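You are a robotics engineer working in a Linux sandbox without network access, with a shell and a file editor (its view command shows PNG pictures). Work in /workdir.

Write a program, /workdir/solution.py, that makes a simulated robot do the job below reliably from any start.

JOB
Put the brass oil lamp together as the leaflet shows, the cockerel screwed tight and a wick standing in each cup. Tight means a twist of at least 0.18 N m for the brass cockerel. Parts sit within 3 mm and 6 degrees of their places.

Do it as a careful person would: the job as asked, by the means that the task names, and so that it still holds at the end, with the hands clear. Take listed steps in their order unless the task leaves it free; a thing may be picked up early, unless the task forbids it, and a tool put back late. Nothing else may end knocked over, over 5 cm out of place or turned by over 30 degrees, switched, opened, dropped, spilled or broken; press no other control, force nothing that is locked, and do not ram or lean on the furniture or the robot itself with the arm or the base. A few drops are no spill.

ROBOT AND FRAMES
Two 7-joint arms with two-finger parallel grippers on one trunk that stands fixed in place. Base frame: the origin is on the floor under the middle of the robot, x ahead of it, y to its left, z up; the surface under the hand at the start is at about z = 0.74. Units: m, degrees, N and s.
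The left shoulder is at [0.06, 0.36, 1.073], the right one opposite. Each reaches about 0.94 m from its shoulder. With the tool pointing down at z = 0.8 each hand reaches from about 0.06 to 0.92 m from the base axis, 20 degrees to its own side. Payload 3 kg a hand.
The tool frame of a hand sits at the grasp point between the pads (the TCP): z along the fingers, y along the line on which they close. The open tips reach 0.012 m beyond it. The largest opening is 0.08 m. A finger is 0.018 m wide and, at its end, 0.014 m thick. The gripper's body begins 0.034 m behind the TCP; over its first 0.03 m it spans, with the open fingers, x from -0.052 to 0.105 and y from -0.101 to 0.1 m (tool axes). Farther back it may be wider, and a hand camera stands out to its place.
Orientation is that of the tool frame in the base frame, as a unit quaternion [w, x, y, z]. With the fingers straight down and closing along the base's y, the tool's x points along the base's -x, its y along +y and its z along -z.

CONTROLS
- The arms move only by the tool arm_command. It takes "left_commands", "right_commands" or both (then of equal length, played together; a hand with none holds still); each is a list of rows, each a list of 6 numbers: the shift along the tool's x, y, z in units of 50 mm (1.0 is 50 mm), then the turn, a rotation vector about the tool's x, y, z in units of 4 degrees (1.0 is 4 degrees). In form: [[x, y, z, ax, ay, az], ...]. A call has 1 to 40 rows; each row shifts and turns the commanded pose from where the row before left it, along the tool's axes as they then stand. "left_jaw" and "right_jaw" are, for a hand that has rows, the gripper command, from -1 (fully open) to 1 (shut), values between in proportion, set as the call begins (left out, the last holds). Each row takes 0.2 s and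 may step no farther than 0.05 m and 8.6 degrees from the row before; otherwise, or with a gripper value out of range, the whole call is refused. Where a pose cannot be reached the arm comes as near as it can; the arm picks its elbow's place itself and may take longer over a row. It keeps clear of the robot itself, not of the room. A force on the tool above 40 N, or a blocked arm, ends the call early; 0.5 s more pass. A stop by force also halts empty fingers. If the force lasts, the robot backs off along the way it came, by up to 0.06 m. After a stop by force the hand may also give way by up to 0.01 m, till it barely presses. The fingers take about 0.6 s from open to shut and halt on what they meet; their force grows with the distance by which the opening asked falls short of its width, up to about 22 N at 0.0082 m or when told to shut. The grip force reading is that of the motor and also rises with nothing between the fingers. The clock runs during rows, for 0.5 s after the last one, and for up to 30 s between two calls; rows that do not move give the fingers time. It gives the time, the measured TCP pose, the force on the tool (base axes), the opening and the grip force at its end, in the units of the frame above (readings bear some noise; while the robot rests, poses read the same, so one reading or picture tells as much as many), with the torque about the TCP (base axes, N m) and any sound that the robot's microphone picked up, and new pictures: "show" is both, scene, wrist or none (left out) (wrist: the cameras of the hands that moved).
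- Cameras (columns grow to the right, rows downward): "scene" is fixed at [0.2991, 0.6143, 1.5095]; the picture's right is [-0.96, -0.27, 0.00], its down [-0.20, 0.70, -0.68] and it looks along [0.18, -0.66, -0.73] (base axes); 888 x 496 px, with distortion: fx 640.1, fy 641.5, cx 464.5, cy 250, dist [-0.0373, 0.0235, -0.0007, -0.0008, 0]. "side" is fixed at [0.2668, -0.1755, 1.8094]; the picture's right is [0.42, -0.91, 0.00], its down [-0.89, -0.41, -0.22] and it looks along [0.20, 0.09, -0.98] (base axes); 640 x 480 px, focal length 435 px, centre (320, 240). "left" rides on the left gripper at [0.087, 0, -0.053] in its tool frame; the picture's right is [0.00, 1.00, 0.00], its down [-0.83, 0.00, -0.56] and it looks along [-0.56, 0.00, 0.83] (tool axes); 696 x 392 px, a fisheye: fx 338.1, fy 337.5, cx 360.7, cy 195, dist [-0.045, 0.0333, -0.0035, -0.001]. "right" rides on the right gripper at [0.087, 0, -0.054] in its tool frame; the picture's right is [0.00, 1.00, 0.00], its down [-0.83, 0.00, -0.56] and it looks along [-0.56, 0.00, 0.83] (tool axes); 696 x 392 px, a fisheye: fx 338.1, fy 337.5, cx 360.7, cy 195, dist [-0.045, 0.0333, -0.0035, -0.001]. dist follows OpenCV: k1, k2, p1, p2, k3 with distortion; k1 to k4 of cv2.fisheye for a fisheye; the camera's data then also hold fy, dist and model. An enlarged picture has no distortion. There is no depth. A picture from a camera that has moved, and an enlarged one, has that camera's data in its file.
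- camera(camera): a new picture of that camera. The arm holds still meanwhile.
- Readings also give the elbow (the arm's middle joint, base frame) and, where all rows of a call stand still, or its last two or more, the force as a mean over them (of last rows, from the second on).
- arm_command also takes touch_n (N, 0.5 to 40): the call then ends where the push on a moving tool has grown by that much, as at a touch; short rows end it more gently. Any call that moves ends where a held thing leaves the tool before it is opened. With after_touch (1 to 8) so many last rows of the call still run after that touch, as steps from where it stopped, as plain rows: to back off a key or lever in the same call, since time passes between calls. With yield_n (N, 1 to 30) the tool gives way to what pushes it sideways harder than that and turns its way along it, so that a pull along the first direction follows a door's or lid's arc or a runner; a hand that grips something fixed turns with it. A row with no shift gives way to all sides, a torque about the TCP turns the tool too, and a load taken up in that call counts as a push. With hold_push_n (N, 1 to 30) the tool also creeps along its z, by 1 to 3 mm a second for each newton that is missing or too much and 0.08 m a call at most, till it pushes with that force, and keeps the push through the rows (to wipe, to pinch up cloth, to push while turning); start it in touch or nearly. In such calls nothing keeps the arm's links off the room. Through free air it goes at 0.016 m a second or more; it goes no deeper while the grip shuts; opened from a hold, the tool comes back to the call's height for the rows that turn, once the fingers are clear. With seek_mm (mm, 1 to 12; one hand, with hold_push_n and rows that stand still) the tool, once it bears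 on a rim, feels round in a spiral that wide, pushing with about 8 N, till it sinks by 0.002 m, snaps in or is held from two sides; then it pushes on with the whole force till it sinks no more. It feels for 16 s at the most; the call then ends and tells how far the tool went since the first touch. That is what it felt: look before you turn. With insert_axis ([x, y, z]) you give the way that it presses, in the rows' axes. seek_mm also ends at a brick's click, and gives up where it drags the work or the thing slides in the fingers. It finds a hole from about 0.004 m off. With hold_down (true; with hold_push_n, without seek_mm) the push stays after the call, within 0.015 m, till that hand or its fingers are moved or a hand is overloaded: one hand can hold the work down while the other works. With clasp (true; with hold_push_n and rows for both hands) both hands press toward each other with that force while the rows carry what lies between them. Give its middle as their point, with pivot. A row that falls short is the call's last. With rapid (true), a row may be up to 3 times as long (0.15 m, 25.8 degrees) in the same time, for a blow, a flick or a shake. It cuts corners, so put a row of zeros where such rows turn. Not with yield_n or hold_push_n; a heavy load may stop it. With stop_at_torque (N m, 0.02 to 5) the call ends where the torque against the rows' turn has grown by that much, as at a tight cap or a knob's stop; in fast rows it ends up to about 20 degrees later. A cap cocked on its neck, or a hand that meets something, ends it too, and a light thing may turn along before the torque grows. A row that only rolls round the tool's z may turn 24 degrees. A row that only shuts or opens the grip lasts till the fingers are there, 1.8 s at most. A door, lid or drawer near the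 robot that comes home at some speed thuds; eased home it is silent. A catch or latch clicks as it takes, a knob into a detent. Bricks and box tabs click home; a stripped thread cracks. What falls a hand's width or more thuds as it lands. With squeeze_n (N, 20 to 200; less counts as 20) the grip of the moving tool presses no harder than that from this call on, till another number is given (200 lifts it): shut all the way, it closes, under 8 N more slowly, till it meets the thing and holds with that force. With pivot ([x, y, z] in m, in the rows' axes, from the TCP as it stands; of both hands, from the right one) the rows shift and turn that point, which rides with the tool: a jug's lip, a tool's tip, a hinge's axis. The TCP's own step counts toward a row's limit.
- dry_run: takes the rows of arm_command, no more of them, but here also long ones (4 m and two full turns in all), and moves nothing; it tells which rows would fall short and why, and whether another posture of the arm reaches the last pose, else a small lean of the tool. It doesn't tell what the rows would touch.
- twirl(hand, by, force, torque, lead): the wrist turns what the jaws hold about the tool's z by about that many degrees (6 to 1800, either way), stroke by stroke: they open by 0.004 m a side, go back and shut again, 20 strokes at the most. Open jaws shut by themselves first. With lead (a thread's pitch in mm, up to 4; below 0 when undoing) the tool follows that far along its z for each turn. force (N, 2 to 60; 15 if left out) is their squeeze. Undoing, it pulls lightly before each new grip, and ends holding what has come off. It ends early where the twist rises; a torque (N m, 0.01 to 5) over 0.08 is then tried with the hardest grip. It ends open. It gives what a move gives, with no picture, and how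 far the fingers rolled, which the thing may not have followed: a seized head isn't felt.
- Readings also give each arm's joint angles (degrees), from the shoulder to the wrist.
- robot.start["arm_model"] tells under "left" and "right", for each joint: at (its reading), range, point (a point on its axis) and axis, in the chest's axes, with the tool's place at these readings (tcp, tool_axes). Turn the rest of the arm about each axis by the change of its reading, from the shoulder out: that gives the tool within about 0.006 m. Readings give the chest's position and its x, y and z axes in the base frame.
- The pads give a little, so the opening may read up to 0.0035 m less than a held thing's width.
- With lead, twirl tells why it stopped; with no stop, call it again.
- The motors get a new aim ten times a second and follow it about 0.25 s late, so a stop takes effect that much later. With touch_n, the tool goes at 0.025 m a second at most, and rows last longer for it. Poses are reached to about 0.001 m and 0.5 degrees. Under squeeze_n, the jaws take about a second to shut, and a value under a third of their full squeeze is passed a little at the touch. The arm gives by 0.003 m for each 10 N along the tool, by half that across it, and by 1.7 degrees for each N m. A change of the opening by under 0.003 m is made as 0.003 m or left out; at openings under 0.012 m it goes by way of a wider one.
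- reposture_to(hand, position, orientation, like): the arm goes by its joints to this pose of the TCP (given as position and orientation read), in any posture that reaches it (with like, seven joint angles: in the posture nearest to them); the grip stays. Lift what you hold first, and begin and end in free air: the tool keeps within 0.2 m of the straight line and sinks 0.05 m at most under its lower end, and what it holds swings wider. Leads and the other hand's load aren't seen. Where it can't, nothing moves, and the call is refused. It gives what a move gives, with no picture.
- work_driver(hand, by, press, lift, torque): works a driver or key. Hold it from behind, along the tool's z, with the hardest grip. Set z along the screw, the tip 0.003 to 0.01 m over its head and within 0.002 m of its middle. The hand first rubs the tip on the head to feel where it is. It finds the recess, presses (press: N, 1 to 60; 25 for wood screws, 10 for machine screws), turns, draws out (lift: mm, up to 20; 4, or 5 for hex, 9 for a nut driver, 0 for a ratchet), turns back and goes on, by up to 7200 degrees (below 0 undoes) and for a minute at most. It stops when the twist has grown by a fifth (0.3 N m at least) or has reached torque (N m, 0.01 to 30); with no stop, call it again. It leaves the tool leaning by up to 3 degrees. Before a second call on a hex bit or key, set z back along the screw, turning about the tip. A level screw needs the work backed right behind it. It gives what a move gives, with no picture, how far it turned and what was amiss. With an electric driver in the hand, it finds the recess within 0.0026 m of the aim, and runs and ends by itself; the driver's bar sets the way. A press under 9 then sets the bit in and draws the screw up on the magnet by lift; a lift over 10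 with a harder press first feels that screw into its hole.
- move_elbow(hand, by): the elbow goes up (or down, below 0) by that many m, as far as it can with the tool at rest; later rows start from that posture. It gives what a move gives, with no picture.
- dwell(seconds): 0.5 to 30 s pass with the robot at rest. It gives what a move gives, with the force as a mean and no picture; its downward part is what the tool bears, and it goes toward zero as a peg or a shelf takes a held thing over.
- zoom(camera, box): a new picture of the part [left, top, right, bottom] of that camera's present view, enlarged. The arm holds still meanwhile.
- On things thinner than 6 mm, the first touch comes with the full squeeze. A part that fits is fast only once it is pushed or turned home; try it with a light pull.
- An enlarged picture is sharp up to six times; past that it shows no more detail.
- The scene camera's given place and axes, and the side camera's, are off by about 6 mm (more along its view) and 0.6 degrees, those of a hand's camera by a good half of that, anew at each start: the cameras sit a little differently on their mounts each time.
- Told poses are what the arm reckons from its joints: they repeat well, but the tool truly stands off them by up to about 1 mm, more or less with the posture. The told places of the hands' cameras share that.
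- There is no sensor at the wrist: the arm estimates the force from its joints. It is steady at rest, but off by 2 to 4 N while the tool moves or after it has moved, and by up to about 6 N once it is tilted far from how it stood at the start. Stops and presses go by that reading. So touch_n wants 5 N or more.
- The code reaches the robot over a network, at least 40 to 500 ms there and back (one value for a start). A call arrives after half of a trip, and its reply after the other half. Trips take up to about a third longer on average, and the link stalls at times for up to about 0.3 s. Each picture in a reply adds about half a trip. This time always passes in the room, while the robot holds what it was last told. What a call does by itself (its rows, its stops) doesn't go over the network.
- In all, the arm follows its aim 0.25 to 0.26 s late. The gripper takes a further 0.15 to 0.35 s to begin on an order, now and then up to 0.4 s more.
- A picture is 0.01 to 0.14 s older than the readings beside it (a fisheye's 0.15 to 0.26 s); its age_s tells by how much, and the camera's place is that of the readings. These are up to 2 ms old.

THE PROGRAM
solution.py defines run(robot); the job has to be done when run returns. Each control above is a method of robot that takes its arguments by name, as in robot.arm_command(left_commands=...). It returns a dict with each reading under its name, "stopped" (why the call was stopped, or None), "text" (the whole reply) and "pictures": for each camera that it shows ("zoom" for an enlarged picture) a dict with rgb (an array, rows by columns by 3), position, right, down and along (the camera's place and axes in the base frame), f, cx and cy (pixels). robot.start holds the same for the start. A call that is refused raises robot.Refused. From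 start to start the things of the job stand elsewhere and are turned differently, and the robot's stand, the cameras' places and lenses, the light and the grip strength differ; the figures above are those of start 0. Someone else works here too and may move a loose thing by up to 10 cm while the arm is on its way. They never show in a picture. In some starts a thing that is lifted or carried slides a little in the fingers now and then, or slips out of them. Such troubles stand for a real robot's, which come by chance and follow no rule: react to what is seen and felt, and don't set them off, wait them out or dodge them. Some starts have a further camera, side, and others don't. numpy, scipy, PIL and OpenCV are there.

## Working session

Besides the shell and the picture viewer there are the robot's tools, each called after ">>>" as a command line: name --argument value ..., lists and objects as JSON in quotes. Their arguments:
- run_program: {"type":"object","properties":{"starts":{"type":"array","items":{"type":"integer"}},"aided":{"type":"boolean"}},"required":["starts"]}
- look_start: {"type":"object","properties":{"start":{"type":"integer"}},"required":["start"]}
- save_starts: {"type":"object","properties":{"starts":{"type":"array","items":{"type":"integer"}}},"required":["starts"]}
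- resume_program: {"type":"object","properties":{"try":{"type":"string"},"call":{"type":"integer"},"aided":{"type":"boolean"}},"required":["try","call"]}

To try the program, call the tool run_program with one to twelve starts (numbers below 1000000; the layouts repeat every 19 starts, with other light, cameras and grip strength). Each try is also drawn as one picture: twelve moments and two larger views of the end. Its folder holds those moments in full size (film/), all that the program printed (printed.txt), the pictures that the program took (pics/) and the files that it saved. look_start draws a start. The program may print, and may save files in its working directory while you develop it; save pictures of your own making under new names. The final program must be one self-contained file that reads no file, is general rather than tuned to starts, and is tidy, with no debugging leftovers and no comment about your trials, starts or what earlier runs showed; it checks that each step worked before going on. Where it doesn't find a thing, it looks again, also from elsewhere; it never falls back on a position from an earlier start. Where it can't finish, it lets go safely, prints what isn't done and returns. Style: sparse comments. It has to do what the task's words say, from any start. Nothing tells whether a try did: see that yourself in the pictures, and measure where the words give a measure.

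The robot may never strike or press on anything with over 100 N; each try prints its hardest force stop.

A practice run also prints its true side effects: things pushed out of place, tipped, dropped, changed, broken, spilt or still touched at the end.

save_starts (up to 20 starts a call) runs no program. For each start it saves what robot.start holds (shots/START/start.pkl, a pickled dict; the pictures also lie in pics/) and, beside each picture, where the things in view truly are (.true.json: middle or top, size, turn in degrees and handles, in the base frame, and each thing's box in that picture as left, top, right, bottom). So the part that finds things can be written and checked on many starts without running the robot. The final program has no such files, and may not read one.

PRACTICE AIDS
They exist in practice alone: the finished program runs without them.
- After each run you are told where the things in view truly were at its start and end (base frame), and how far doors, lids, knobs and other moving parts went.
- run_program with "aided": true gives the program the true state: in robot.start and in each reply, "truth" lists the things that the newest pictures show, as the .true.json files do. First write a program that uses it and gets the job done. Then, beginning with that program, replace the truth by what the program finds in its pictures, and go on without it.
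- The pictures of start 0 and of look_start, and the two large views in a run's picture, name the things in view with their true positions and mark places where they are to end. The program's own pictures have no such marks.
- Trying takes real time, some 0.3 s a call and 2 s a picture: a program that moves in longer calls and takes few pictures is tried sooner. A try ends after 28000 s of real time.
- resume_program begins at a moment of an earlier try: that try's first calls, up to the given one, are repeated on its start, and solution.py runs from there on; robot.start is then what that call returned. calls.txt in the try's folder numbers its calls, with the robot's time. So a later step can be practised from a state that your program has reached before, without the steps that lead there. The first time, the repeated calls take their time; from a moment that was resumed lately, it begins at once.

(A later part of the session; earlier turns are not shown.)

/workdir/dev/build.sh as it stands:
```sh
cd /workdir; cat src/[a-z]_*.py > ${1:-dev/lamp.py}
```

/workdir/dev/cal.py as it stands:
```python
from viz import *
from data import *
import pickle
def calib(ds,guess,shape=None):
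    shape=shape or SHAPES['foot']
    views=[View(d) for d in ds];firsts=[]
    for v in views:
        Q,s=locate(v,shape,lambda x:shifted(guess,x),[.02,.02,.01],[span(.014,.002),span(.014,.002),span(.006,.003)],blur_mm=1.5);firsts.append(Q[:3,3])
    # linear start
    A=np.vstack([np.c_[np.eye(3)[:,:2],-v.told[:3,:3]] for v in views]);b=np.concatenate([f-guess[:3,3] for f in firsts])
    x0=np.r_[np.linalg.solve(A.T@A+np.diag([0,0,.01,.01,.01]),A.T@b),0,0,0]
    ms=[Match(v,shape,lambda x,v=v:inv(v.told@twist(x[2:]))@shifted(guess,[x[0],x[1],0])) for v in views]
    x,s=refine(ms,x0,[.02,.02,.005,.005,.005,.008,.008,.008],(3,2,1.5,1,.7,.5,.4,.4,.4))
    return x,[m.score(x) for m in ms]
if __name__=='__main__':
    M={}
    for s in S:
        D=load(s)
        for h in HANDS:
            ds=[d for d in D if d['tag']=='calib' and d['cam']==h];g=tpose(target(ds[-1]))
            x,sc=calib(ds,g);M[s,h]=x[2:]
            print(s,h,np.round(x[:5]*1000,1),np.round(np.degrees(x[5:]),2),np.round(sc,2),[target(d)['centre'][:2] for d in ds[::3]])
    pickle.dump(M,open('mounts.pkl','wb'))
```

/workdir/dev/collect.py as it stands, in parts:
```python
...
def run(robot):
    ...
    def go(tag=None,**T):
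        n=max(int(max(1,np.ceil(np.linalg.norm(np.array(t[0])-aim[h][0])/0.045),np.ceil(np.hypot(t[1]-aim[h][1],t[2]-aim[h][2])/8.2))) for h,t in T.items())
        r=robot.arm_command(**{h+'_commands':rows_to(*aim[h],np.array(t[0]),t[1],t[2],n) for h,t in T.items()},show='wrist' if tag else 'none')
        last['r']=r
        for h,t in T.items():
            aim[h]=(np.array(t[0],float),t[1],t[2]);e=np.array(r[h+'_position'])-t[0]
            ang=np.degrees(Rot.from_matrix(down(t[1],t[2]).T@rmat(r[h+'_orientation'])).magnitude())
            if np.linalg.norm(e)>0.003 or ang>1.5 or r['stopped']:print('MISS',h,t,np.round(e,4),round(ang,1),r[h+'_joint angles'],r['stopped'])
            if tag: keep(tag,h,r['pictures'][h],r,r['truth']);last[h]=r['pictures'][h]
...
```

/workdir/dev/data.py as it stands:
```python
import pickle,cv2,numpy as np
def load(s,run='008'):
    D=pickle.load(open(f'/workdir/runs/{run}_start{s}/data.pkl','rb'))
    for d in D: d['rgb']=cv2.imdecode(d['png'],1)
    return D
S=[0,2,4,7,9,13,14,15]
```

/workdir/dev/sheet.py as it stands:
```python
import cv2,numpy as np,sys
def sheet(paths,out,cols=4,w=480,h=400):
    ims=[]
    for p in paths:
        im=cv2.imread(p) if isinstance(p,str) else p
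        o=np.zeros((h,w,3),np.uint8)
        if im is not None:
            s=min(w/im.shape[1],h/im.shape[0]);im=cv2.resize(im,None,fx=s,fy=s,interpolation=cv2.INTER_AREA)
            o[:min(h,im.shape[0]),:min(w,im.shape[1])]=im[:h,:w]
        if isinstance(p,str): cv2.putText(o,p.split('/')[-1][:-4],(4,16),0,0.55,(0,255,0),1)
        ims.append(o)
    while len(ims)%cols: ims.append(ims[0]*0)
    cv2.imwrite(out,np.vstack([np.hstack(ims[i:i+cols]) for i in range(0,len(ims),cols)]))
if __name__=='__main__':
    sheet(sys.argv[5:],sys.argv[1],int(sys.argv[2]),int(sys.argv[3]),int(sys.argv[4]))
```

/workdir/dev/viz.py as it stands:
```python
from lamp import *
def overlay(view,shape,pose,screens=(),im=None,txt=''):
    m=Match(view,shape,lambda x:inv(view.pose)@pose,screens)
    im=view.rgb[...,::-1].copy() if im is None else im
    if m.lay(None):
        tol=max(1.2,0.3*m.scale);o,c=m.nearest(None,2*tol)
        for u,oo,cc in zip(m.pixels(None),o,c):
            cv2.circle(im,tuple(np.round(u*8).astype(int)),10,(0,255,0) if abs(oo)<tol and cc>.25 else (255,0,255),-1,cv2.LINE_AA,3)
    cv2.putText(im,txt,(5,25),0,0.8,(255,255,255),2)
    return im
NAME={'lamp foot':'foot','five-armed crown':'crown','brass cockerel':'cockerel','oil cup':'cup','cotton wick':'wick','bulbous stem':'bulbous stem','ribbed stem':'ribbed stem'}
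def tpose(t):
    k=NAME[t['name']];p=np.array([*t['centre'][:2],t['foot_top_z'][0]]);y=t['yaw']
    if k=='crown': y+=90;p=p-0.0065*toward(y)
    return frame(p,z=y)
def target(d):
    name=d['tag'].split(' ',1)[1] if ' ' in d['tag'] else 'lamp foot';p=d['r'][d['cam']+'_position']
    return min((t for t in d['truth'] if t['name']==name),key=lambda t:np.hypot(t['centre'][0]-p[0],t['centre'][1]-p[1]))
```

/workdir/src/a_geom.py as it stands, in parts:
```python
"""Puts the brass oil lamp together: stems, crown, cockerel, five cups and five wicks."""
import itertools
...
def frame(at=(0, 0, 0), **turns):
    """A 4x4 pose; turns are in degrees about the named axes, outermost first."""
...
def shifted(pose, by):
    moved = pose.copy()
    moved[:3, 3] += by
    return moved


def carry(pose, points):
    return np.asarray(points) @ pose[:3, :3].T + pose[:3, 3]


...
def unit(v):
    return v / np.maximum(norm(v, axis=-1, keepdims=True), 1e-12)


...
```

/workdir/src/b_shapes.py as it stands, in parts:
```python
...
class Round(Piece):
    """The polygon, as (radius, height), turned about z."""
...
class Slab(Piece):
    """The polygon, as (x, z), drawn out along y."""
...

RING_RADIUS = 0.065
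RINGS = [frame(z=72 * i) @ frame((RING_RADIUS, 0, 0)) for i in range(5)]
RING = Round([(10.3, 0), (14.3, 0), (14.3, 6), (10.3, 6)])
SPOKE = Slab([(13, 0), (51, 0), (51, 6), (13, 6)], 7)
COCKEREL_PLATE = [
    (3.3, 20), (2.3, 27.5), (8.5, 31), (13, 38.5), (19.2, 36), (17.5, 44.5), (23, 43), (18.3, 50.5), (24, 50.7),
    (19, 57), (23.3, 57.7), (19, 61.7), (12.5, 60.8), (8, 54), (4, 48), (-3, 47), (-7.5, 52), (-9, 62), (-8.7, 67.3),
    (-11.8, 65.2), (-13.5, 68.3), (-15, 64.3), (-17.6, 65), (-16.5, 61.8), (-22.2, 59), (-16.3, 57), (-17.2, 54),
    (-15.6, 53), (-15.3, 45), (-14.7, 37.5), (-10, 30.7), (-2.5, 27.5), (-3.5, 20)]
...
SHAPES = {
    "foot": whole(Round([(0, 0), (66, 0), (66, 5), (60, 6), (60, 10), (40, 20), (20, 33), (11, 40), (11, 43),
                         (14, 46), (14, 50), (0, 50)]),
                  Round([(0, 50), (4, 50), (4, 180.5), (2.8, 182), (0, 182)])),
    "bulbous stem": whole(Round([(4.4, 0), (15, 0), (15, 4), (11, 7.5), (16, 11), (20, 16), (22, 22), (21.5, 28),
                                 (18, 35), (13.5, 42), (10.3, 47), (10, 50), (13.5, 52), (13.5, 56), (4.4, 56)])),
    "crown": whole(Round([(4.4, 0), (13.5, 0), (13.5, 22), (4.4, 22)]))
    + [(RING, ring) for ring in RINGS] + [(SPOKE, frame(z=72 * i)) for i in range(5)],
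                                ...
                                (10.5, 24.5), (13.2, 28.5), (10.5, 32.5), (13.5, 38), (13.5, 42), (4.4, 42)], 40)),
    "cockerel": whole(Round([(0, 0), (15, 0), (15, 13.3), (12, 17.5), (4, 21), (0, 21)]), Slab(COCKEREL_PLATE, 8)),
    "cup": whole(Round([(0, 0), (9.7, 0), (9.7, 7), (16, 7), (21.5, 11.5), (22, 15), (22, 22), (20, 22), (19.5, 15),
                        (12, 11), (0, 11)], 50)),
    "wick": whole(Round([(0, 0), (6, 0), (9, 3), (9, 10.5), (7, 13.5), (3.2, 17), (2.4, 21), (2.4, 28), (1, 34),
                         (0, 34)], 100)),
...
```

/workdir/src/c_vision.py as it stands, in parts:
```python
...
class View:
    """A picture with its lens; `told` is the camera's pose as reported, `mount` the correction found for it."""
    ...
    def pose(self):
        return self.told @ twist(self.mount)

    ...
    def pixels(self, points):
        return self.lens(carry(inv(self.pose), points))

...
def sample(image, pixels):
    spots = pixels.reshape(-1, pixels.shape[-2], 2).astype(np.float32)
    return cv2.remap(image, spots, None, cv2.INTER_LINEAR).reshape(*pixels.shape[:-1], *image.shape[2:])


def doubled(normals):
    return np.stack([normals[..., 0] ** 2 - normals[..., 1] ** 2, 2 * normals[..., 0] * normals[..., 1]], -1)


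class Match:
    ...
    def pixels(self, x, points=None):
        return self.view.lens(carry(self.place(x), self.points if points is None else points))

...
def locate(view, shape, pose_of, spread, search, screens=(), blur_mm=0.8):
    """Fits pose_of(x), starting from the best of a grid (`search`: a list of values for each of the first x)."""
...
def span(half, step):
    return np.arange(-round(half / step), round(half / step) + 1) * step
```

```bash
cd /workdir/dev; python3 - <<'E'
from cal import *
from sheet import sheet
M=pickle.load(open('mounts.pkl','rb'));ims=[]
for s,h in ((9,'left'),(9,'right'),(13,'left')):
    for d in load(s):
        if d['tag']=='calib' and d['cam']==h:
            t=target(d);v=View(d,M[s,h]);P=tpose(t)
            Q,sc=locate(v,SHAPES['foot'],lambda x:shifted(P,x),[.02,.02,.01],[span(.014,.002),span(.014,.002),span(.006,.003)],blur_mm=1.5)
            print(s,h,d['r'][h+'_position'],d['r'][h+'_joint angles'],d['age_s'],t['centre'],np.round((Q-P)[:3,3]*1000,1),round(sc,2))
            ims.append(overlay(v,SHAPES['foot'],P,txt=f'{s} {h}'))
sheet(ims,'a.jpg',4,480,480)
E
cat ../runs/008_start9/calls.txt | tr '\n' ';'
```

```text
9 left [0.7335, 0.0297, 0.9988] [19.8, 42.0, 9.8, 67.6, -7.2, 70.7, 93.3] 0.203 [0.752, 0.021, 0.831] [ 1.   0.9 -0.4] 0.65
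9 left [0.734, 0.0297, 0.9993] [11.6, 43.9, 22.7, 66.8, -16.4, 72.2, 7.3] 0.206 [0.752, 0.021, 0.831] [ 1.6  1.1 -0.4] 0.65
9 left [0.7333, 0.0296, 0.999] [3.2, 47.4, 37.1, 66.5, -27.5, 74.3, -78.0] 0.202 [0.752, 0.021, 0.831] [ 0.6  0.2 -0.4] 0.64
9 left [0.7343, 0.0296, 1.0] [-2.4, 51.6, 48.2, 65.6, -36.9, 77.1, -164.5] 0.218 [0.752, 0.021, 0.831] [1.4 1.  0.3] 0.72
9 right [0.7177, 0.0023, 0.9996] [21.5, 42.6, 11.3, 66.5, -7.9, 71.7, 93.7] 0.184 [0.752, 0.021, 0.831] [ 0.7 -0.  -0.7] 0.65
9 right [0.7176, 0.0014, 0.9993] [13.4, 44.1, 24.1, 66.9, -17.3, 72.2, 7.9] 0.18 [0.752, 0.021, 0.831] [ 0.7  0.1 -0.1] 0.6
9 right [0.7177, 0.0014, 0.999] [5.3, 48.0, 38.3, 66.1, -28.7, 74.8, -77.4] 0.176 [0.752, 0.021, 0.831] [0.7 0.1 0.2] 0.71
9 right [0.7172, 0.0023, 0.9994] [-0.2, 52.0, 49.3, 65.8, -38.0, 77.3, -163.9] 0.189 [0.752, 0.021, 0.831] [ 3.4 -0.3  4.8] 0.31
13 left [0.6282, -0.0465, 0.9989] [22.1, 31.3, 17.0, 86.2, -9.9, 64.0, 95.4] 0.223 [0.598, -0.092, 0.831] [14.   9.5  7.8] 0.11
13 left [0.6281, -0.0467, 0.9987] [12.0, 33.8, 30.1, 85.9, -17.6, 65.2, 9.7] 0.239 [0.595, -0.096, 0.831] [-4.8 -2.2 -0.6] 0.65
13 left [0.6277, -0.047, 0.9991] [1.5, 38.6, 45.0, 85.4, -28.5, 67.8, -74.5] 0.222 [0.595, -0.096, 0.831] [-3.5  4.1  0.1] 0.64
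13 left [0.6281, -0.047, 0.999] [-6.5, 46.1, 58.9, 84.1, -40.5, 72.7, -158.7] 0.239 [0.595, -0.096, 0.831] [ 4.3  1.8 -0.2] 0.62
1 1.2 s arm_command;2 3.2 s arm_command;3 5.3 s arm_command;4 7.7 s arm_command;5 10.6 s arm_command;6 14.3 s arm_command;7 15.5 s arm_command;8 15.5 s zoom;9 18.7 s arm_command;10 18.8 s zoom;11 21.8 s arm_command;12 21.9 s zoom;13 24.9 s arm_command;14 25.0 s zoom;15 31.0 s arm_command;16 32.7 s arm_command;17 34.1 s arm_command;18 34.2 s zoom;19 35.6 s arm_command;20 37.5 s arm_command;21 38.9 s arm_command;22 39.0 s zoom;23 40.4 s arm_command;24 42.6 s arm_command;25 44.0 s arm_command;26 44.1 s zoom;27 45.5 s arm_command;28 47.0 s arm_command;29 48.4 s arm_command;30 48.5 s zoom;31 49.9 s arm_command;32 51.3 s arm_command;33 53.5 s arm_command;34 57.2 s arm_command;35 58.3 s arm_command;36 58.4 s zoom;37 61.4 s arm_command;38 61.5 s zoom;39 64.5 s arm_command;40 64.6 s zoom;41 67.7 s arm_command;42 67.8 s zoom;43 73.8 s arm_command;44 75.2 s arm_command;45 76.5 s arm_command;46 76.7 s zoom;47 78.1 s arm_command;48 80.5 s arm_command;49 81.8 s arm_command;50 81.9 s zoom;51 83.3 s arm_command;52 84.5 s arm_command;53 88.3 s arm_command;54 88.3 s dry_run;55 88.4 s dry_run;56 88.5 s dry_run;
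```

View /workdir/dev/a.jpg

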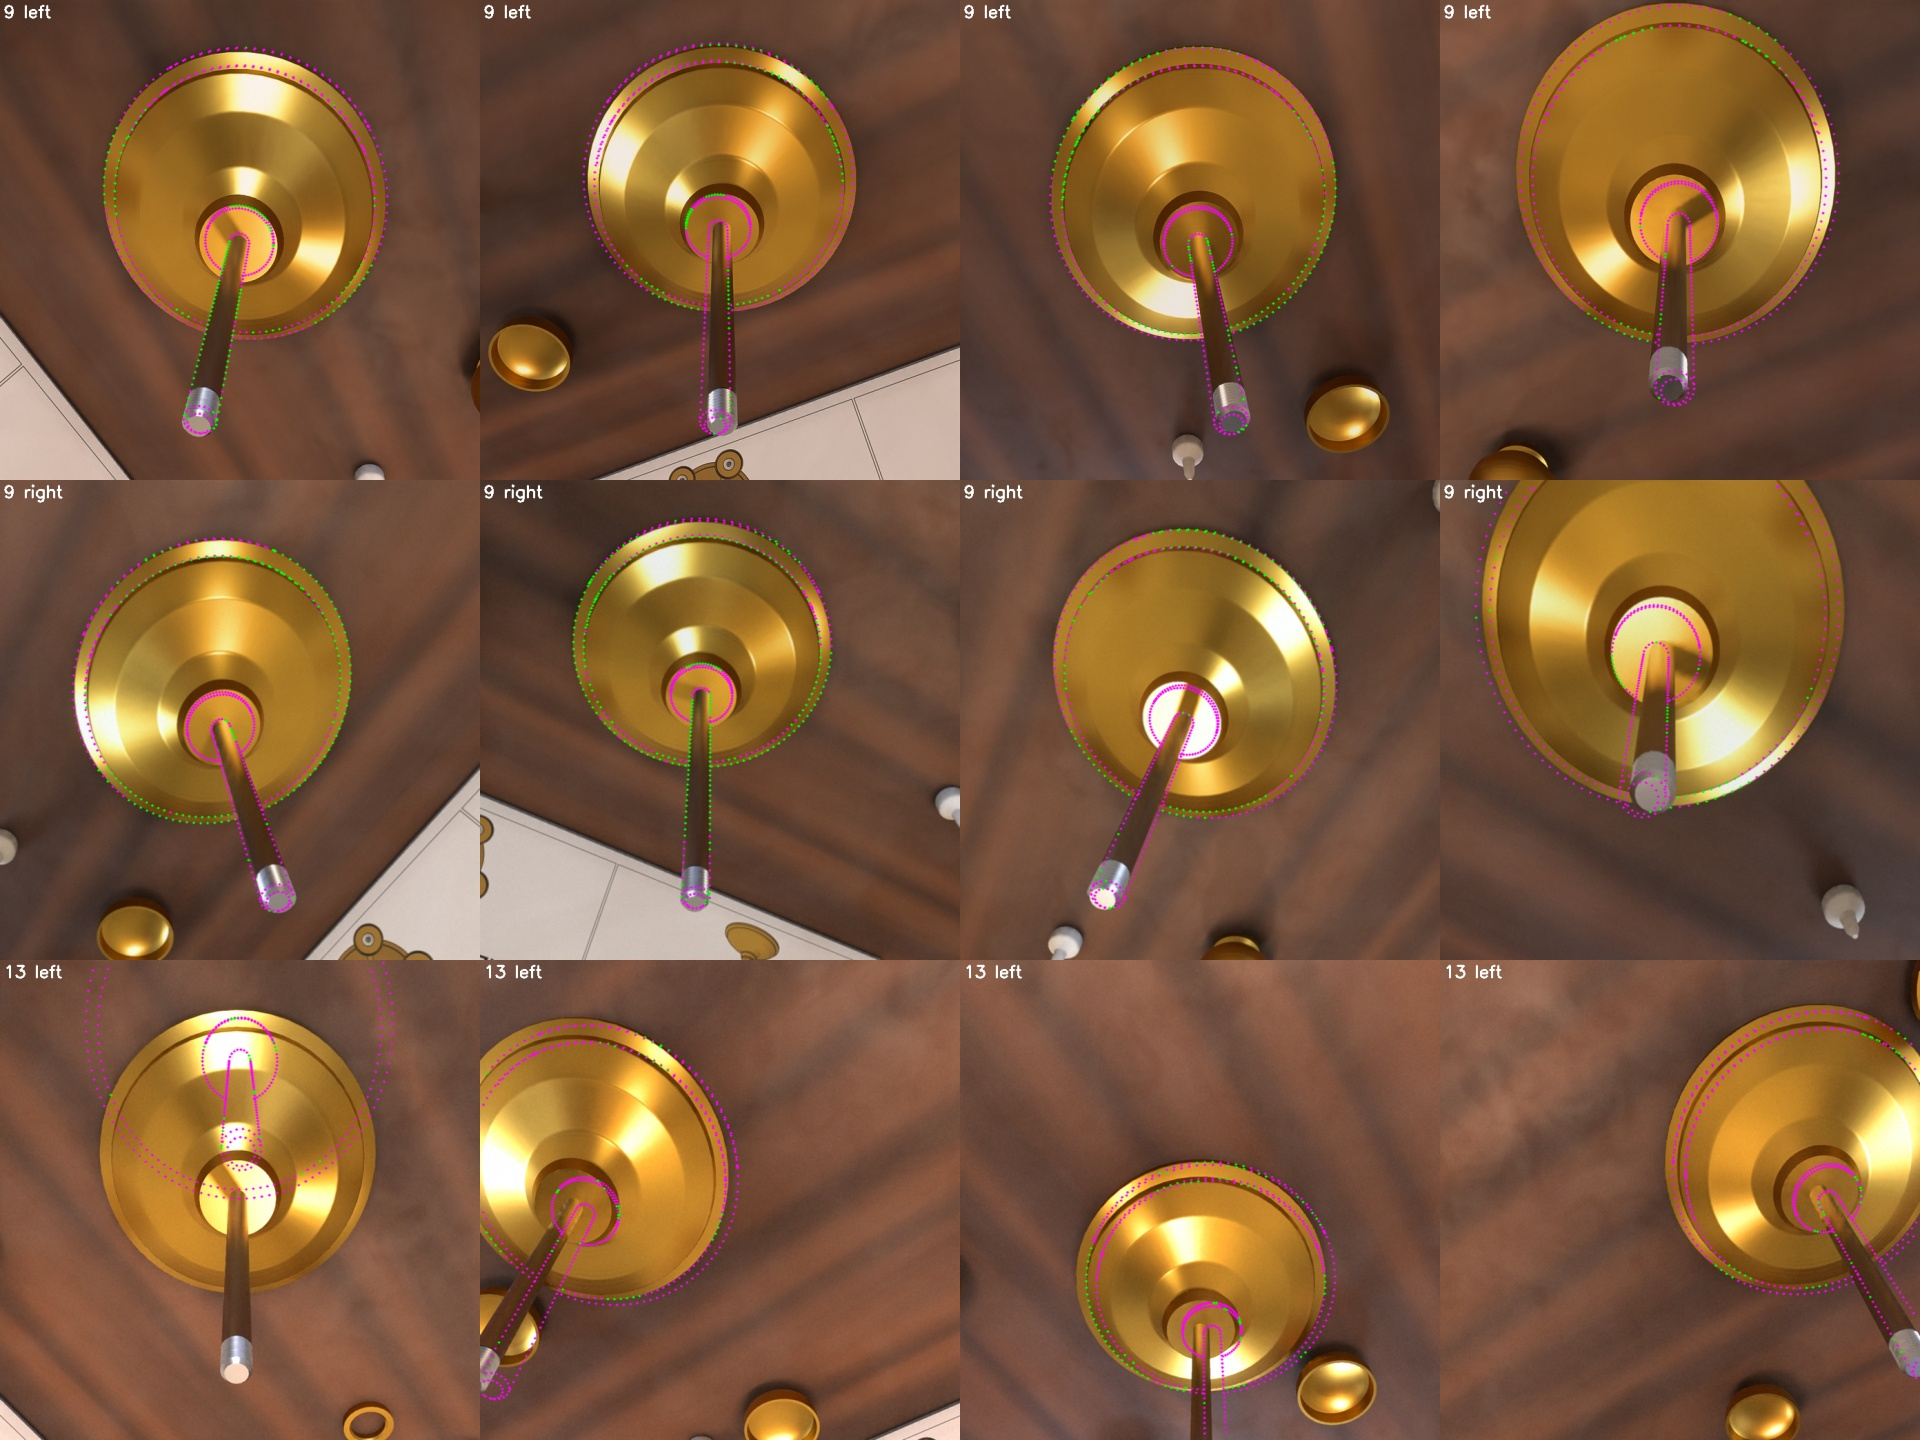

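```bash
cd /workdir/dev; cat > hough.py <<'E'
from cal import *
M=pickle.load(open('mounts.pkl','rb'))
def hough(obs,rr,zz,centre=frame(),part=0.5):
    H=np.zeros((len(zz),len(rr)))
    for v,P in obs:
        P=P@centre;e=carry(inv(P),v.pose[:3,3]);a=np.arctan2(e[1],e[0])+np.linspace(-np.pi*part,np.pi*part,40)
        for i,z in enumerate(zz):
            p=np.stack([rr[:,None]*np.cos(a),rr[:,None]*np.sin(a),z+0*rr[:,None]*a],-1)/1000
            u=v.pixels(carry(P,p));t=unit(np.gradient(u,axis=1));n=t[...,::-1]*[1,-1]
            s=sample(v.slopes,u);c=np.maximum((s[...,:2]*doubled(n)).sum(2),0)
            H[i]+=(c*np.sqrt(s[...,2])).mean(1)
    return H
def show(H,rr,zz,k,prof=None):
    st=rr[1]-rr[0];im=cv2.applyColorMap((255*H/H.max()).astype(np.uint8),cv2.COLORMAP_INFERNO)[::-1]
    im=cv2.resize(im,None,fx=k*st,fy=k*st,interpolation=cv2.INTER_LINEAR)
    X=lambda r:int((r-rr[0]+st/2)*k);Y=lambda z:int((zz[-1]+st/2-z)*k)
    for r in range(0,200,5):
        cv2.line(im,(X(r),0),(X(r),2000),(90,90,90));cv2.putText(im,str(r),(X(r),12),0,.45,(255,255,255))
        cv2.line(im,(0,Y(r)),(2000,Y(r)),(90,90,90));cv2.putText(im,str(r),(0,Y(r)),0,.45,(255,255,255))
    if prof is not None: cv2.polylines(im,[np.array([[X(r),Y(z)] for r,z in prof*1000])],True,(0,255,0))
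    return im
def observations(kind,starts=(0,2,4,7,14,15)):
    O=[]
    for s in starts:
        for d in load(s):
            if d['tag'].startswith(('zoom','calib')) and NAME[target(d)['name']]==kind:
                v=View(d,M[s,d['cam']]);P=tpose(target(d))
                if kind=='cockerel':P=P@frame(z=180)
                Q,sc=locate(v,SHAPES[kind],lambda x:shifted(P,[x[0],x[1],0])@frame(z=x[2]),[.002,.002,3],[span(.002,.0005)]*2)
                O.append((v,Q));print(kind,s,np.round((Q-P)[:3,3]*1000,1),round(sc,2),end=';')
    return O
def extra(kind):
    O=[];Z=pickle.load(open('../runs/009_start0/zooms.pkl','rb'))
    for n,d in Z.items():
        v=View(d,M[0,'right']);P=None
        if kind=='foot' and n.endswith(('over','done')):P=frame((.5238,-.005,.74))
        if kind=='crown' and n.endswith(('over','done')):P=frame((.5238,-.005,.846),z=162)
        if n.endswith('pre') and n[0]==kind[0] and kind in('cup','wick'):P=frame((*dict(c1=[.574,-.167],c2=[.53,-.242],c3=[.659,-.188],w1=[.588,-.243],w2=[.544,-.3])[n[:2]],.74))
        if P is not None:
            Q,sc=locate(v,SHAPES[kind],lambda x:shifted(P,[x[0],x[1],0])@frame(z=x[2]),[.002,.002,3],[span(.002,.0005)]*2);O.append((v,Q));print(n,np.round((Q-P)[:3,3]*1000,1),round(sc,2),end=';')
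    Z=pickle.load(open('../runs/002_start0/zooms.pkl','rb'))
    return O
if __name__=='__main__':
    O=observations('foot',(0,2))+extra('foot');rr=np.arange(0,70,.25);zz=np.arange(-3,56,.25)
    cv2.imwrite('a.jpg',show(hough(O,rr,zz),rr,zz,20,SHAPES['foot'][0][0].corners))
E
python3 hough.py
```

```text
foot 0 [-0.5  0.   0. ] 0.73;foot 0 [-0.6 -0.1  0. ] 0.72;foot 0 [-0.5  0.   0. ] 0.72;foot 0 [-0.6 -0.1  0. ] 0.72;foot 0 [-0.  -0.8  0. ] 0.66;foot 0 [-0.1 -0.8  0. ] 0.68;foot 0 [-0.1 -0.9  0. ] 0.72;foot 0 [-0.2 -0.7  0. ] 0.71;foot 2 [ 0.1 -0.8  0. ] 0.74;foot 2 [ 0.1 -0.6  0. ] 0.68;foot 2 [ 0.  -0.7  0. ] 0.69;foot 2 [-0.  -0.8  0. ] 0.71;foot 2 [-0.3 -0.5  0. ] 0.71;foot 2 [-0.3 -0.6  0. ] 0.68;foot 2 [-0.4 -0.5  0. ] 0.69;foot 2 [-0.3 -0.5  0. ] 0.71;c1_over [ 0.4 -0.2  0. ] 0.32;c1_done [ 0.1 -0.5  0. ] 0.22;c2_over [ 0.4 -0.6  0. ] 0.29;c2_done [ 0.7 -0.6  0. ] 0.26;c3_over [ 0.3 -0.6  0. ] 0.33;c3_done [ 0.2 -1.   0. ] 0.24;w1_over [-0.1 -0.7  0. ] 0.36;w1_done [2.1 2.1 0. ] 0.3;w2_over [ 0.1 -0.3  0. ] 0.36;w2_done [ 0.4 -0.5  0. ] 0.34;
```

View /workdir/dev/a.jpg

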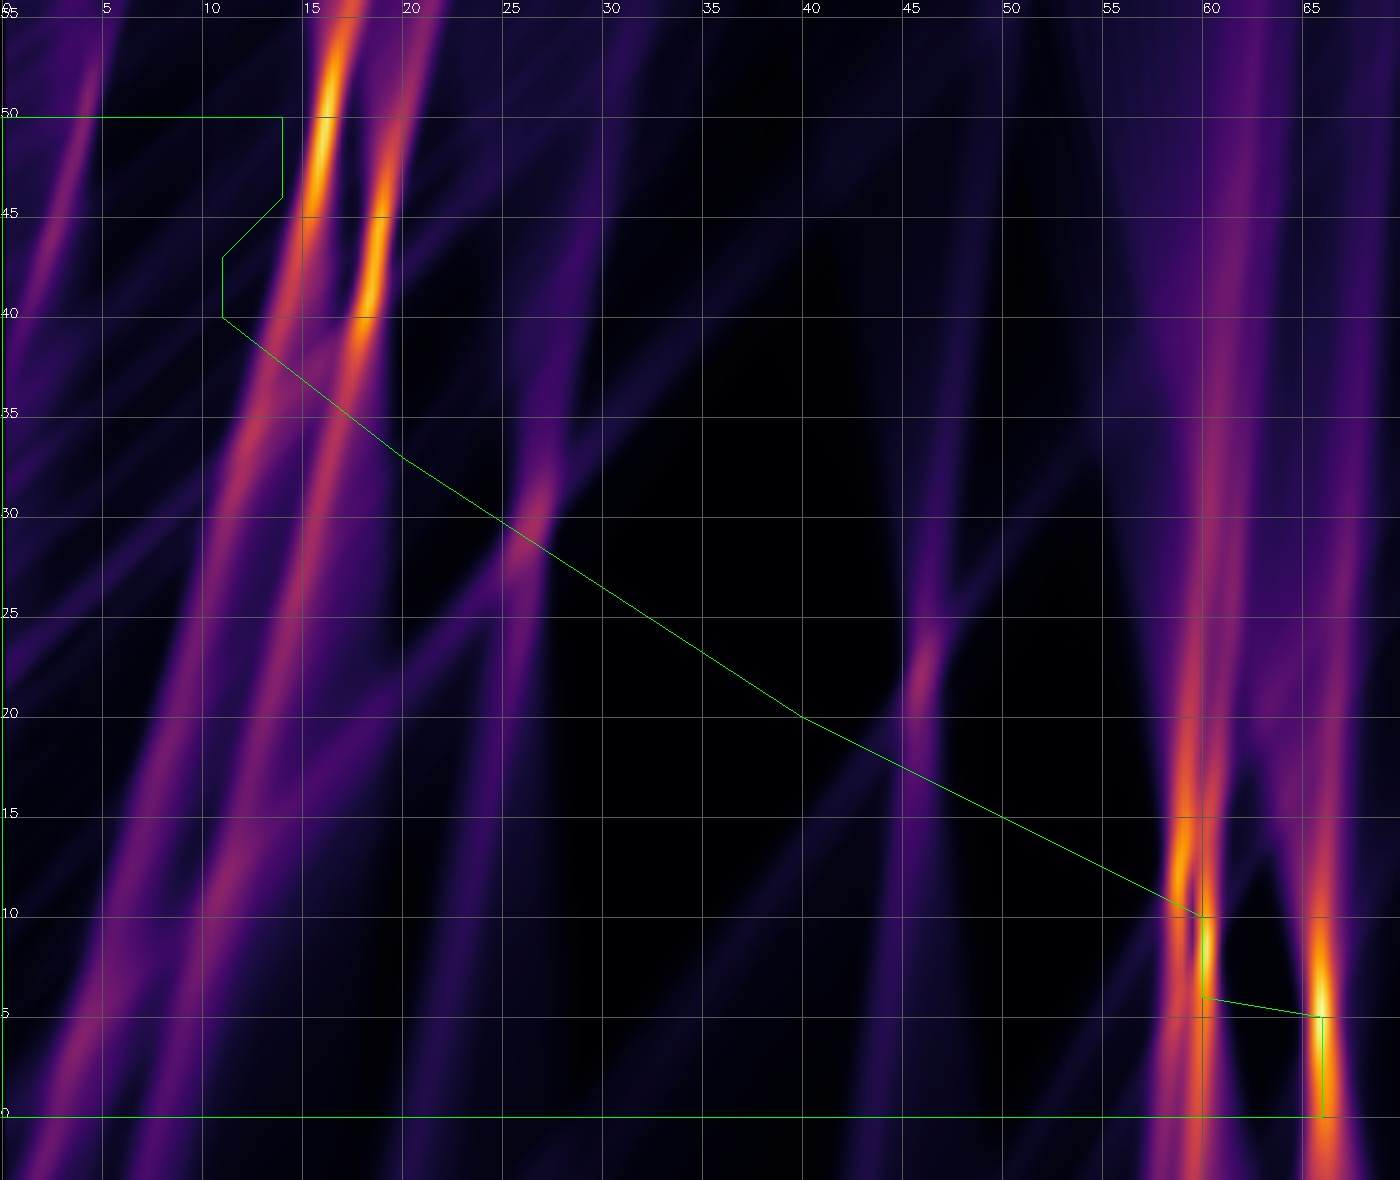

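```bash
cd /workdir; python3 - <<'E'
import re
s=open('src/b_shapes.py').read()
s=s.replace('''[(0, 0), (66, 0), (66, 5), (60, 6), (60, 10), (40, 20), (20, 33), (11, 40), (11, 43),
                         (14, 46), (14, 50), (0, 50)]),''','''[(0, 0), (66, 0), (66, 5), (60, 8), (59, 13), (46, 22), (26.5, 29.5), (15, 38),
                         (18.5, 42.5), (16, 50), (0, 50)], 40),''')
s=s.replace("Round([(0, 50), (4, 50), (4, 180.5), (2.8, 182), (0, 182)])","Round([(0, 50), (4, 50), (4, 181), (2.6, 182), (0, 182)])")
s=s.replace("RING_RADIUS = 0.065","RING_RADIUS = 0.066").replace("[(10.3, 0), (14.3, 0), (14.3, 6), (10.3, 6)]","[(10.3, 0), (15, 0), (15, 6), (12, 6), (10.3, 4)]").replace("(13.5, 0), (13.5, 22)","(14, 0), (14, 22)")
s=s.replace("Slab(COCKEREL_PLATE, 8)","Slab([(-x, z) for x, z in COCKEREL_PLATE[::-1]], 8)")
open('src/b_shapes.py','w').write(s)
E
sh dev/build.sh; cd dev; sed -i "s/if kind=='cockerel':P=P@frame(z=180)/pass/" hough.py; python3 cal.py | cut -c1-100; python3 - <<'E'
from hough import *
ims=[]
O=observations('foot',(0,2,4));rr=np.arange(0,8,.1);zz=np.arange(160,190,.1);ims.append(show(hough(O,rr,zz,part=1),rr,zz,25,SHAPES['foot'][1][0].corners))
for k,R,Z in(('bulbous stem',24,60),('ribbed stem',16,46),('cup',24,26),('wick',12,38),('cockerel',18,26)):
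    O=observations(k)+extra(k)*3;rr=np.arange(0,R,.15);zz=np.arange(-2,Z,.15);ims.append(show(hough(O,rr,zz,part=1),rr,zz,16,SHAPES[k][0][0].corners))
O=observations('crown')+extra('crown');rr=np.arange(0,18,.15);zz=np.arange(-3,26,.15);ims.append(show(hough(O,rr,zz,part=1),rr,zz,16,SHAPES['crown'][0][0].corners))
zz=np.arange(-3,12,.15);ims.append(show(sum(hough(O,rr,zz,r,part=1) for r in RINGS),rr,zz,25,RING.corners))
o=np.zeros((1250,1900,3),np.uint8)
for im,(x,y) in zip(ims,[(0,0),(210,0),(610,0),(890,0),(1300,0),(1510,0),(890,500),(1300,700)]): o[y:y+im.shape[0],x:x+im.shape[1]]=im
cv2.imwrite('a.jpg',o[:1100])
E
```

```text
0 left [-0.6 -0.   0.3  4.9  7.7] [0.04 0.28 0.2 ] [0.86 0.84 0.8  0.85] [[0.524, -0.005], [0.524, -
0 right [-0.1 -0.8 -1.4  0.8 -0.1] [-0.26 -0.41 -0.21] [0.83 0.85 0.87 0.83] [[0.524, -0.005], [0.52
2 left [ 0.  -0.7 -1.9 -2.   2.7] [ 0.04 -0.29 -0.21] [0.84 0.84 0.83 0.84] [[0.678, 0.056], [0.678,
2 right [-0.4 -0.5 -1.6 -2.3 -3.7] [-0.02 -0.21 -0.04] [0.85 0.86 0.84 0.86] [[0.678, 0.056], [0.678
4 left [-0.1  0.2  0.2  1.   5. ] [-0.12  0.03  0.15] [0.84 0.8  0.79 0.86] [[0.709, 0.116], [0.709,
4 right [-0.   0.5  0.4  1.1 -4.5] [ 0.14 -0.26 -0.14] [0.83 0.83 0.83 0.74] [[0.709, 0.116], [0.709
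7 left [-0.1  0.3 -2.   0.2 -8.5] [-0.23 -0.22  0.49] [0.84 0.79 0.82 0.6 ] [[0.662, -0.006], [0.662
7 right [-0.2 -0.2  0.8  0.1 -1. ] [-0.26 -0.11  0.37] [0.75 0.81 0.79 0.75] [[0.662, -0.006], [0.66
9 left [ 1.2  1.   1.7 -1.4  5.2] [-0.1   0.17 -0.08] [0.78 0.63 0.35 0.71] [[0.752, 0.021], [0.752,
9 right [0.6 0.1 5.3 0.3 5.1] [0.05 0.3  0.01] [0.83 0.86 0.85 0.11] [[0.752, 0.021], [0.752, 0.021]
13 left [ 0.5  2.7  1.2 -2.4  0.7] [-0.06  0.24  0.14] [0.07 0.15 0.91 0.13] [[0.598, -0.092], [0.59
13 right [-0.6  0.1 -2.6 -1.7  0. ] [-0.41 -0.02 -0.07] [0.73 0.74 0.88 0.85] [[0.595, -0.096], [0.5
14 left [ 0.   1.4 -1.5  0.7  1.1] [0.28 0.32 0.04] [0.76 0.8  0.83 0.87] [[0.561, 0.174], [0.561, 0
14 right [0.9 0.5 1.1 0.3 3.1] [-0.19 -0.44 -0.  ] [0.84 0.84 0.79 0.8 ] [[0.561, 0.174], [0.561, 0.
15 left [ 0.4  0.4 -2.1  3.8 -0.8] [-0.01 -0.13  0.04] [0.84 0.78 0.77 0.86] [[0.603, 0.151], [0.603
15 right [ 0.4  0.4  2.1 -1.3 -3.8] [0.1  0.22 0.07] [0.72 0.74 0.83 0.81] [[0.603, 0.151], [0.603, 
foot 0 [-0.5  0.1  0. ] 0.87;foot 0 [-0.6 -0.1  0. ] 0.86;foot 0 [-0.5  0.   0. ] 0.8;foot 0 [-0.6 -0.1  0. ] 0.84;foot 0 [-0.1 -0.9  0. ] 0.83;foot 0 [-0.1 -0.8  0. ] 0.86;foot 0 [-0.1 -0.9  0. ] 0.86;foot 0 [-0.2 -0.7  0. ] 0.84;foot 2 [ 0.1 -0.8  0. ] 0.86;foot 2 [ 0.1 -0.6  0. ] 0.84;foot 2 [-0.  -0.7  0. ] 0.84;foot 2 [-0.  -0.8  0. ] 0.85;foot 2 [-0.4 -0.5  0. ] 0.85;foot 2 [-0.3 -0.6  0. ] 0.87;foot 2 [-0.4 -0.5  0. ] 0.85;foot 2 [-0.3 -0.5  0. ] 0.86;foot 4 [-0.1  0.2  0. ] 0.87;foot 4 [0.1 0.2 0. ] 0.85;foot 4 [-0.1  0.2  0. ] 0.81;foot 4 [0.  0.2 0. ] 0.86;foot 4 [0.  0.4 0. ] 0.85;foot 4 [-0.2  0.4  0. ] 0.83;foot 4 [0.  0.5 0. ] 0.84;foot 4 [-0.   0.5  0. ] 0.74;bulbous stem 0 [ 0.1 -0.5  0. ] 0.53;bulbous stem 2 [-0.1 -0.1  0. ] 0.52;bulbous stem 4 [-0.8 -0.1  0. ] 0.45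;bulbous stem 7 [-0.6  0.6  0. ] 0.61;bulbous stem 14 [-0.   1.4  0. ] 0.55;bulbous stem 15 [0.1 0.1 0. ] 0.48;ribbed stem 0 [-0.2 -0.4  0. ] 0.88;ribbed stem 2 [ 0.5 -1.1  0. ] 0.89;ribbed stem 4 [-0.2  0.3  0. ] 0.89;ribbed stem 7 [0.6 0.1 0. ] 0.9;ribbed stem 14 [-0.8  0.6  0. ] 0.87;ribbed stem 15 [-0.   0.2  0. ] 0.88;cup 0 [ 0.7 -0.5  0. ] 0.65;cup 2 [ 0.1 -0.6  0. ] 0.65;cup 4 [-0.9 -0.1  0. ] 0.63;cup 7 [-0.2  0.8  0. ] 0.69;cup 14 [0.9 0.6 0. ] 0.68;cup 15 [ 0.4 -0.1  0. ] 0.64;c1_pre [ 0.9 -0.9  0. ] 0.62;c2_pre [0.1 0.1 0. ] 0.44;c3_pre [ 1.  -0.3  0. ] 0.61;wick 0 [ 1.  -0.4  0. ] 0.75;wick 2 [-0.  -0.6  0. ] 0.78;wick 4 [-0.9  0.4  0. ] 0.71;wick 7 [0.5 0.8 0. ] 0.69;wick 14 [ 0.7 -0.1  0. ] 0.72;wick 15 [ 0.1 -0.7  0. ] 0.74;w1_pre [ 1.1 -0.4  0. ] 0.71;w2_pre [ 0.5 -0.7  0. ] 0.71;cockerel 0 [ 0.  -0.6  0. ] 0.62;cockerel 2 [-0.3 -0.6  0. ] 0.59;cockerel 4 [-0.3  0.3  0. ] 0.62;cockerel 7 [0.  0.1 0. ] 0.6;cockerel 14 [-0.1  1.   0. ] 0.62;cockerel 15 [-0.1 -0.5  0. ] 0.56;crown 0 [-0.3 -0.5  0. ] 0.46;crown 2 [ 0.7 -0.8  0. ] 0.44;crown 4 [-0.4 -0.3  0. ] 0.48;crown 7 [0.2 0.3 0. ] 0.53;crown 14 [-0.6  1.5  0. ] 0.39;crown 15 [0.4 0.  0. ] 0.39;c1_over [1.8 0.7 0. ] 0.28;c1_done [1.7 2.  0. ] 0.33;c2_over [ 1.1 -0.2  0. ] 0.25;c2_done [ 2.1 -0.8  0. ] 0.32;c3_over [0.2 0.3 0. ] 0.29;c3_done [-0.1  0.2  0. ] 0.31;w1_over [1.1 0.9 0. ] 0.32;w1_done [1.2 1.  0. ] 0.39;w2_over [ 1.5 -0.2  0. ] 0.27;w2_done [ 1.6 -0.7  0. ] 0.32;
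```

View /workdir/dev/a.jpg

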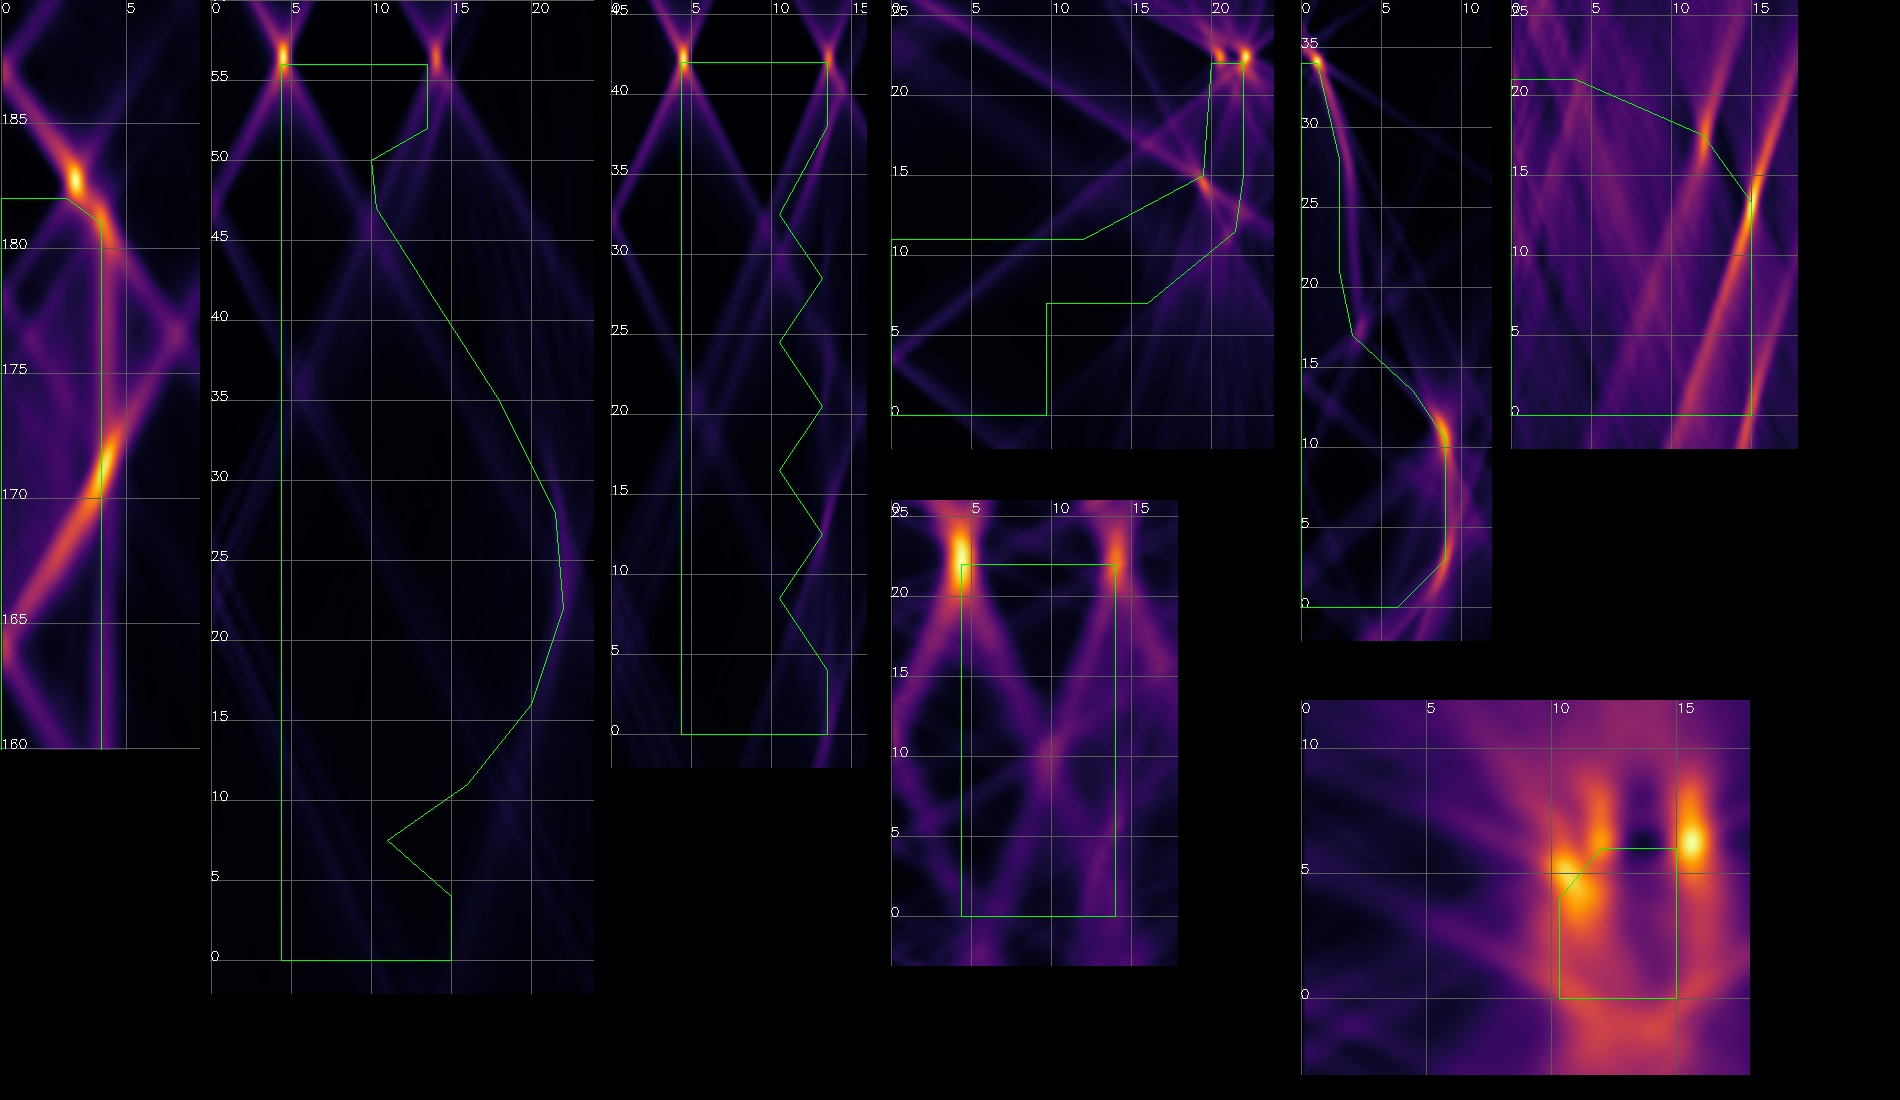

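```bash
cd /workdir; python3 - <<'E'
s=open('src/b_shapes.py').read()
s=s.replace("Round([(0, 50), (4, 50), (4, 181), (2.6, 182), (0, 182)])","Round([(0, 50), (4, 50), (4, 171), (0, 171)]),\n                  Round([(0, 171), (4, 171), (4, 181), (3, 182.3), (0, 182.3)])")
s=s.replace("(13.5, 52), (13.5, 56)","(14, 52), (14, 56)").replace("(20, 22), (19.5, 15)","(20.5, 22), (19.5, 14.5)")
s=s.replace("[(10.3, 0), (15, 0), (15, 6), (12, 6), (10.3, 4)]","[(10.4, 0), (15.5, 0), (15.5, 6), (12, 6), (10.4, 4.4)]")
s=s.replace("(3.2, 17), (2.4, 21), (2.4, 28), (1, 34)","(3.4, 17), (3, 28), (1, 34)")
open('src/b_shapes.py','w').write(s)
E
sh dev/build.sh; cd dev; python3 cal.py >/dev/null; python3 - <<'E'
from hough import *
import io,contextlib
from sheet import sheet
with contextlib.redirect_stdout(io.StringIO()): O=observations('crown');O2=extra('crown');C=observations('cockerel')
def crown(R=66,w=7,z0=0,z1=6):
    sp=Slab([(13,z0),(R-15,z0),(R-15,z1),(13,z1)],w)
    return SHAPES['crown'][:1]+[(RING,frame(z=72*i)@frame((R/1000,0,0))) for i in range(5)]+[(sp,frame(z=72*i)) for i in range(5)]
def ev(sh,O): return round(np.mean([locate(v,sh,lambda x:shifted(P,[x[0],x[1],x[3]])@frame(z=x[2]),[.002,.002,3,.0005],[span(.002,.001)]*2)[1] for v,P in O]),3)
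for R in (65,65.5,66,66.5,67,67.5,68): print(R,ev(crown(R),O),ev(crown(R),O2[:4]))
for w in (5,6,7,8,9): print('w',w,[ev(crown(66,w,a,b),O[:3]) for a,b in((0,6),(1,6),(1,5),(2,8),(1,8))])
ims=[overlay(v,SHAPES['cockerel'],P) for v,P in C[:3]]+[overlay(v,SHAPES['crown'],P) for v,P in O[:1]+O2[:2]]
sheet(ims,'a.jpg',3,640,640)
E
```

```text
65 0.622 0.393
65.5 0.691 0.441
66 0.699 0.451
66.5 0.683 0.432
67 0.639 0.419
67.5 0.574 0.386
68 0.456 0.352
w 5 [np.float64(0.642), np.float64(0.635), np.float64(0.63), np.float64(0.673), np.float64(0.668)]
w 6 [np.float64(0.689), np.float64(0.684), np.float64(0.66), np.float64(0.698), np.float64(0.695)]
w 7 [np.float64(0.724), np.float64(0.728), np.float64(0.741), np.float64(0.662), np.float64(0.659)]
w 8 [np.float64(0.659), np.float64(0.672), np.float64(0.675), np.float64(0.651), np.float64(0.65)]
w 9 [np.float64(0.601), np.float64(0.603), np.float64(0.588), np.float64(0.64), np.float64(0.629)]
```

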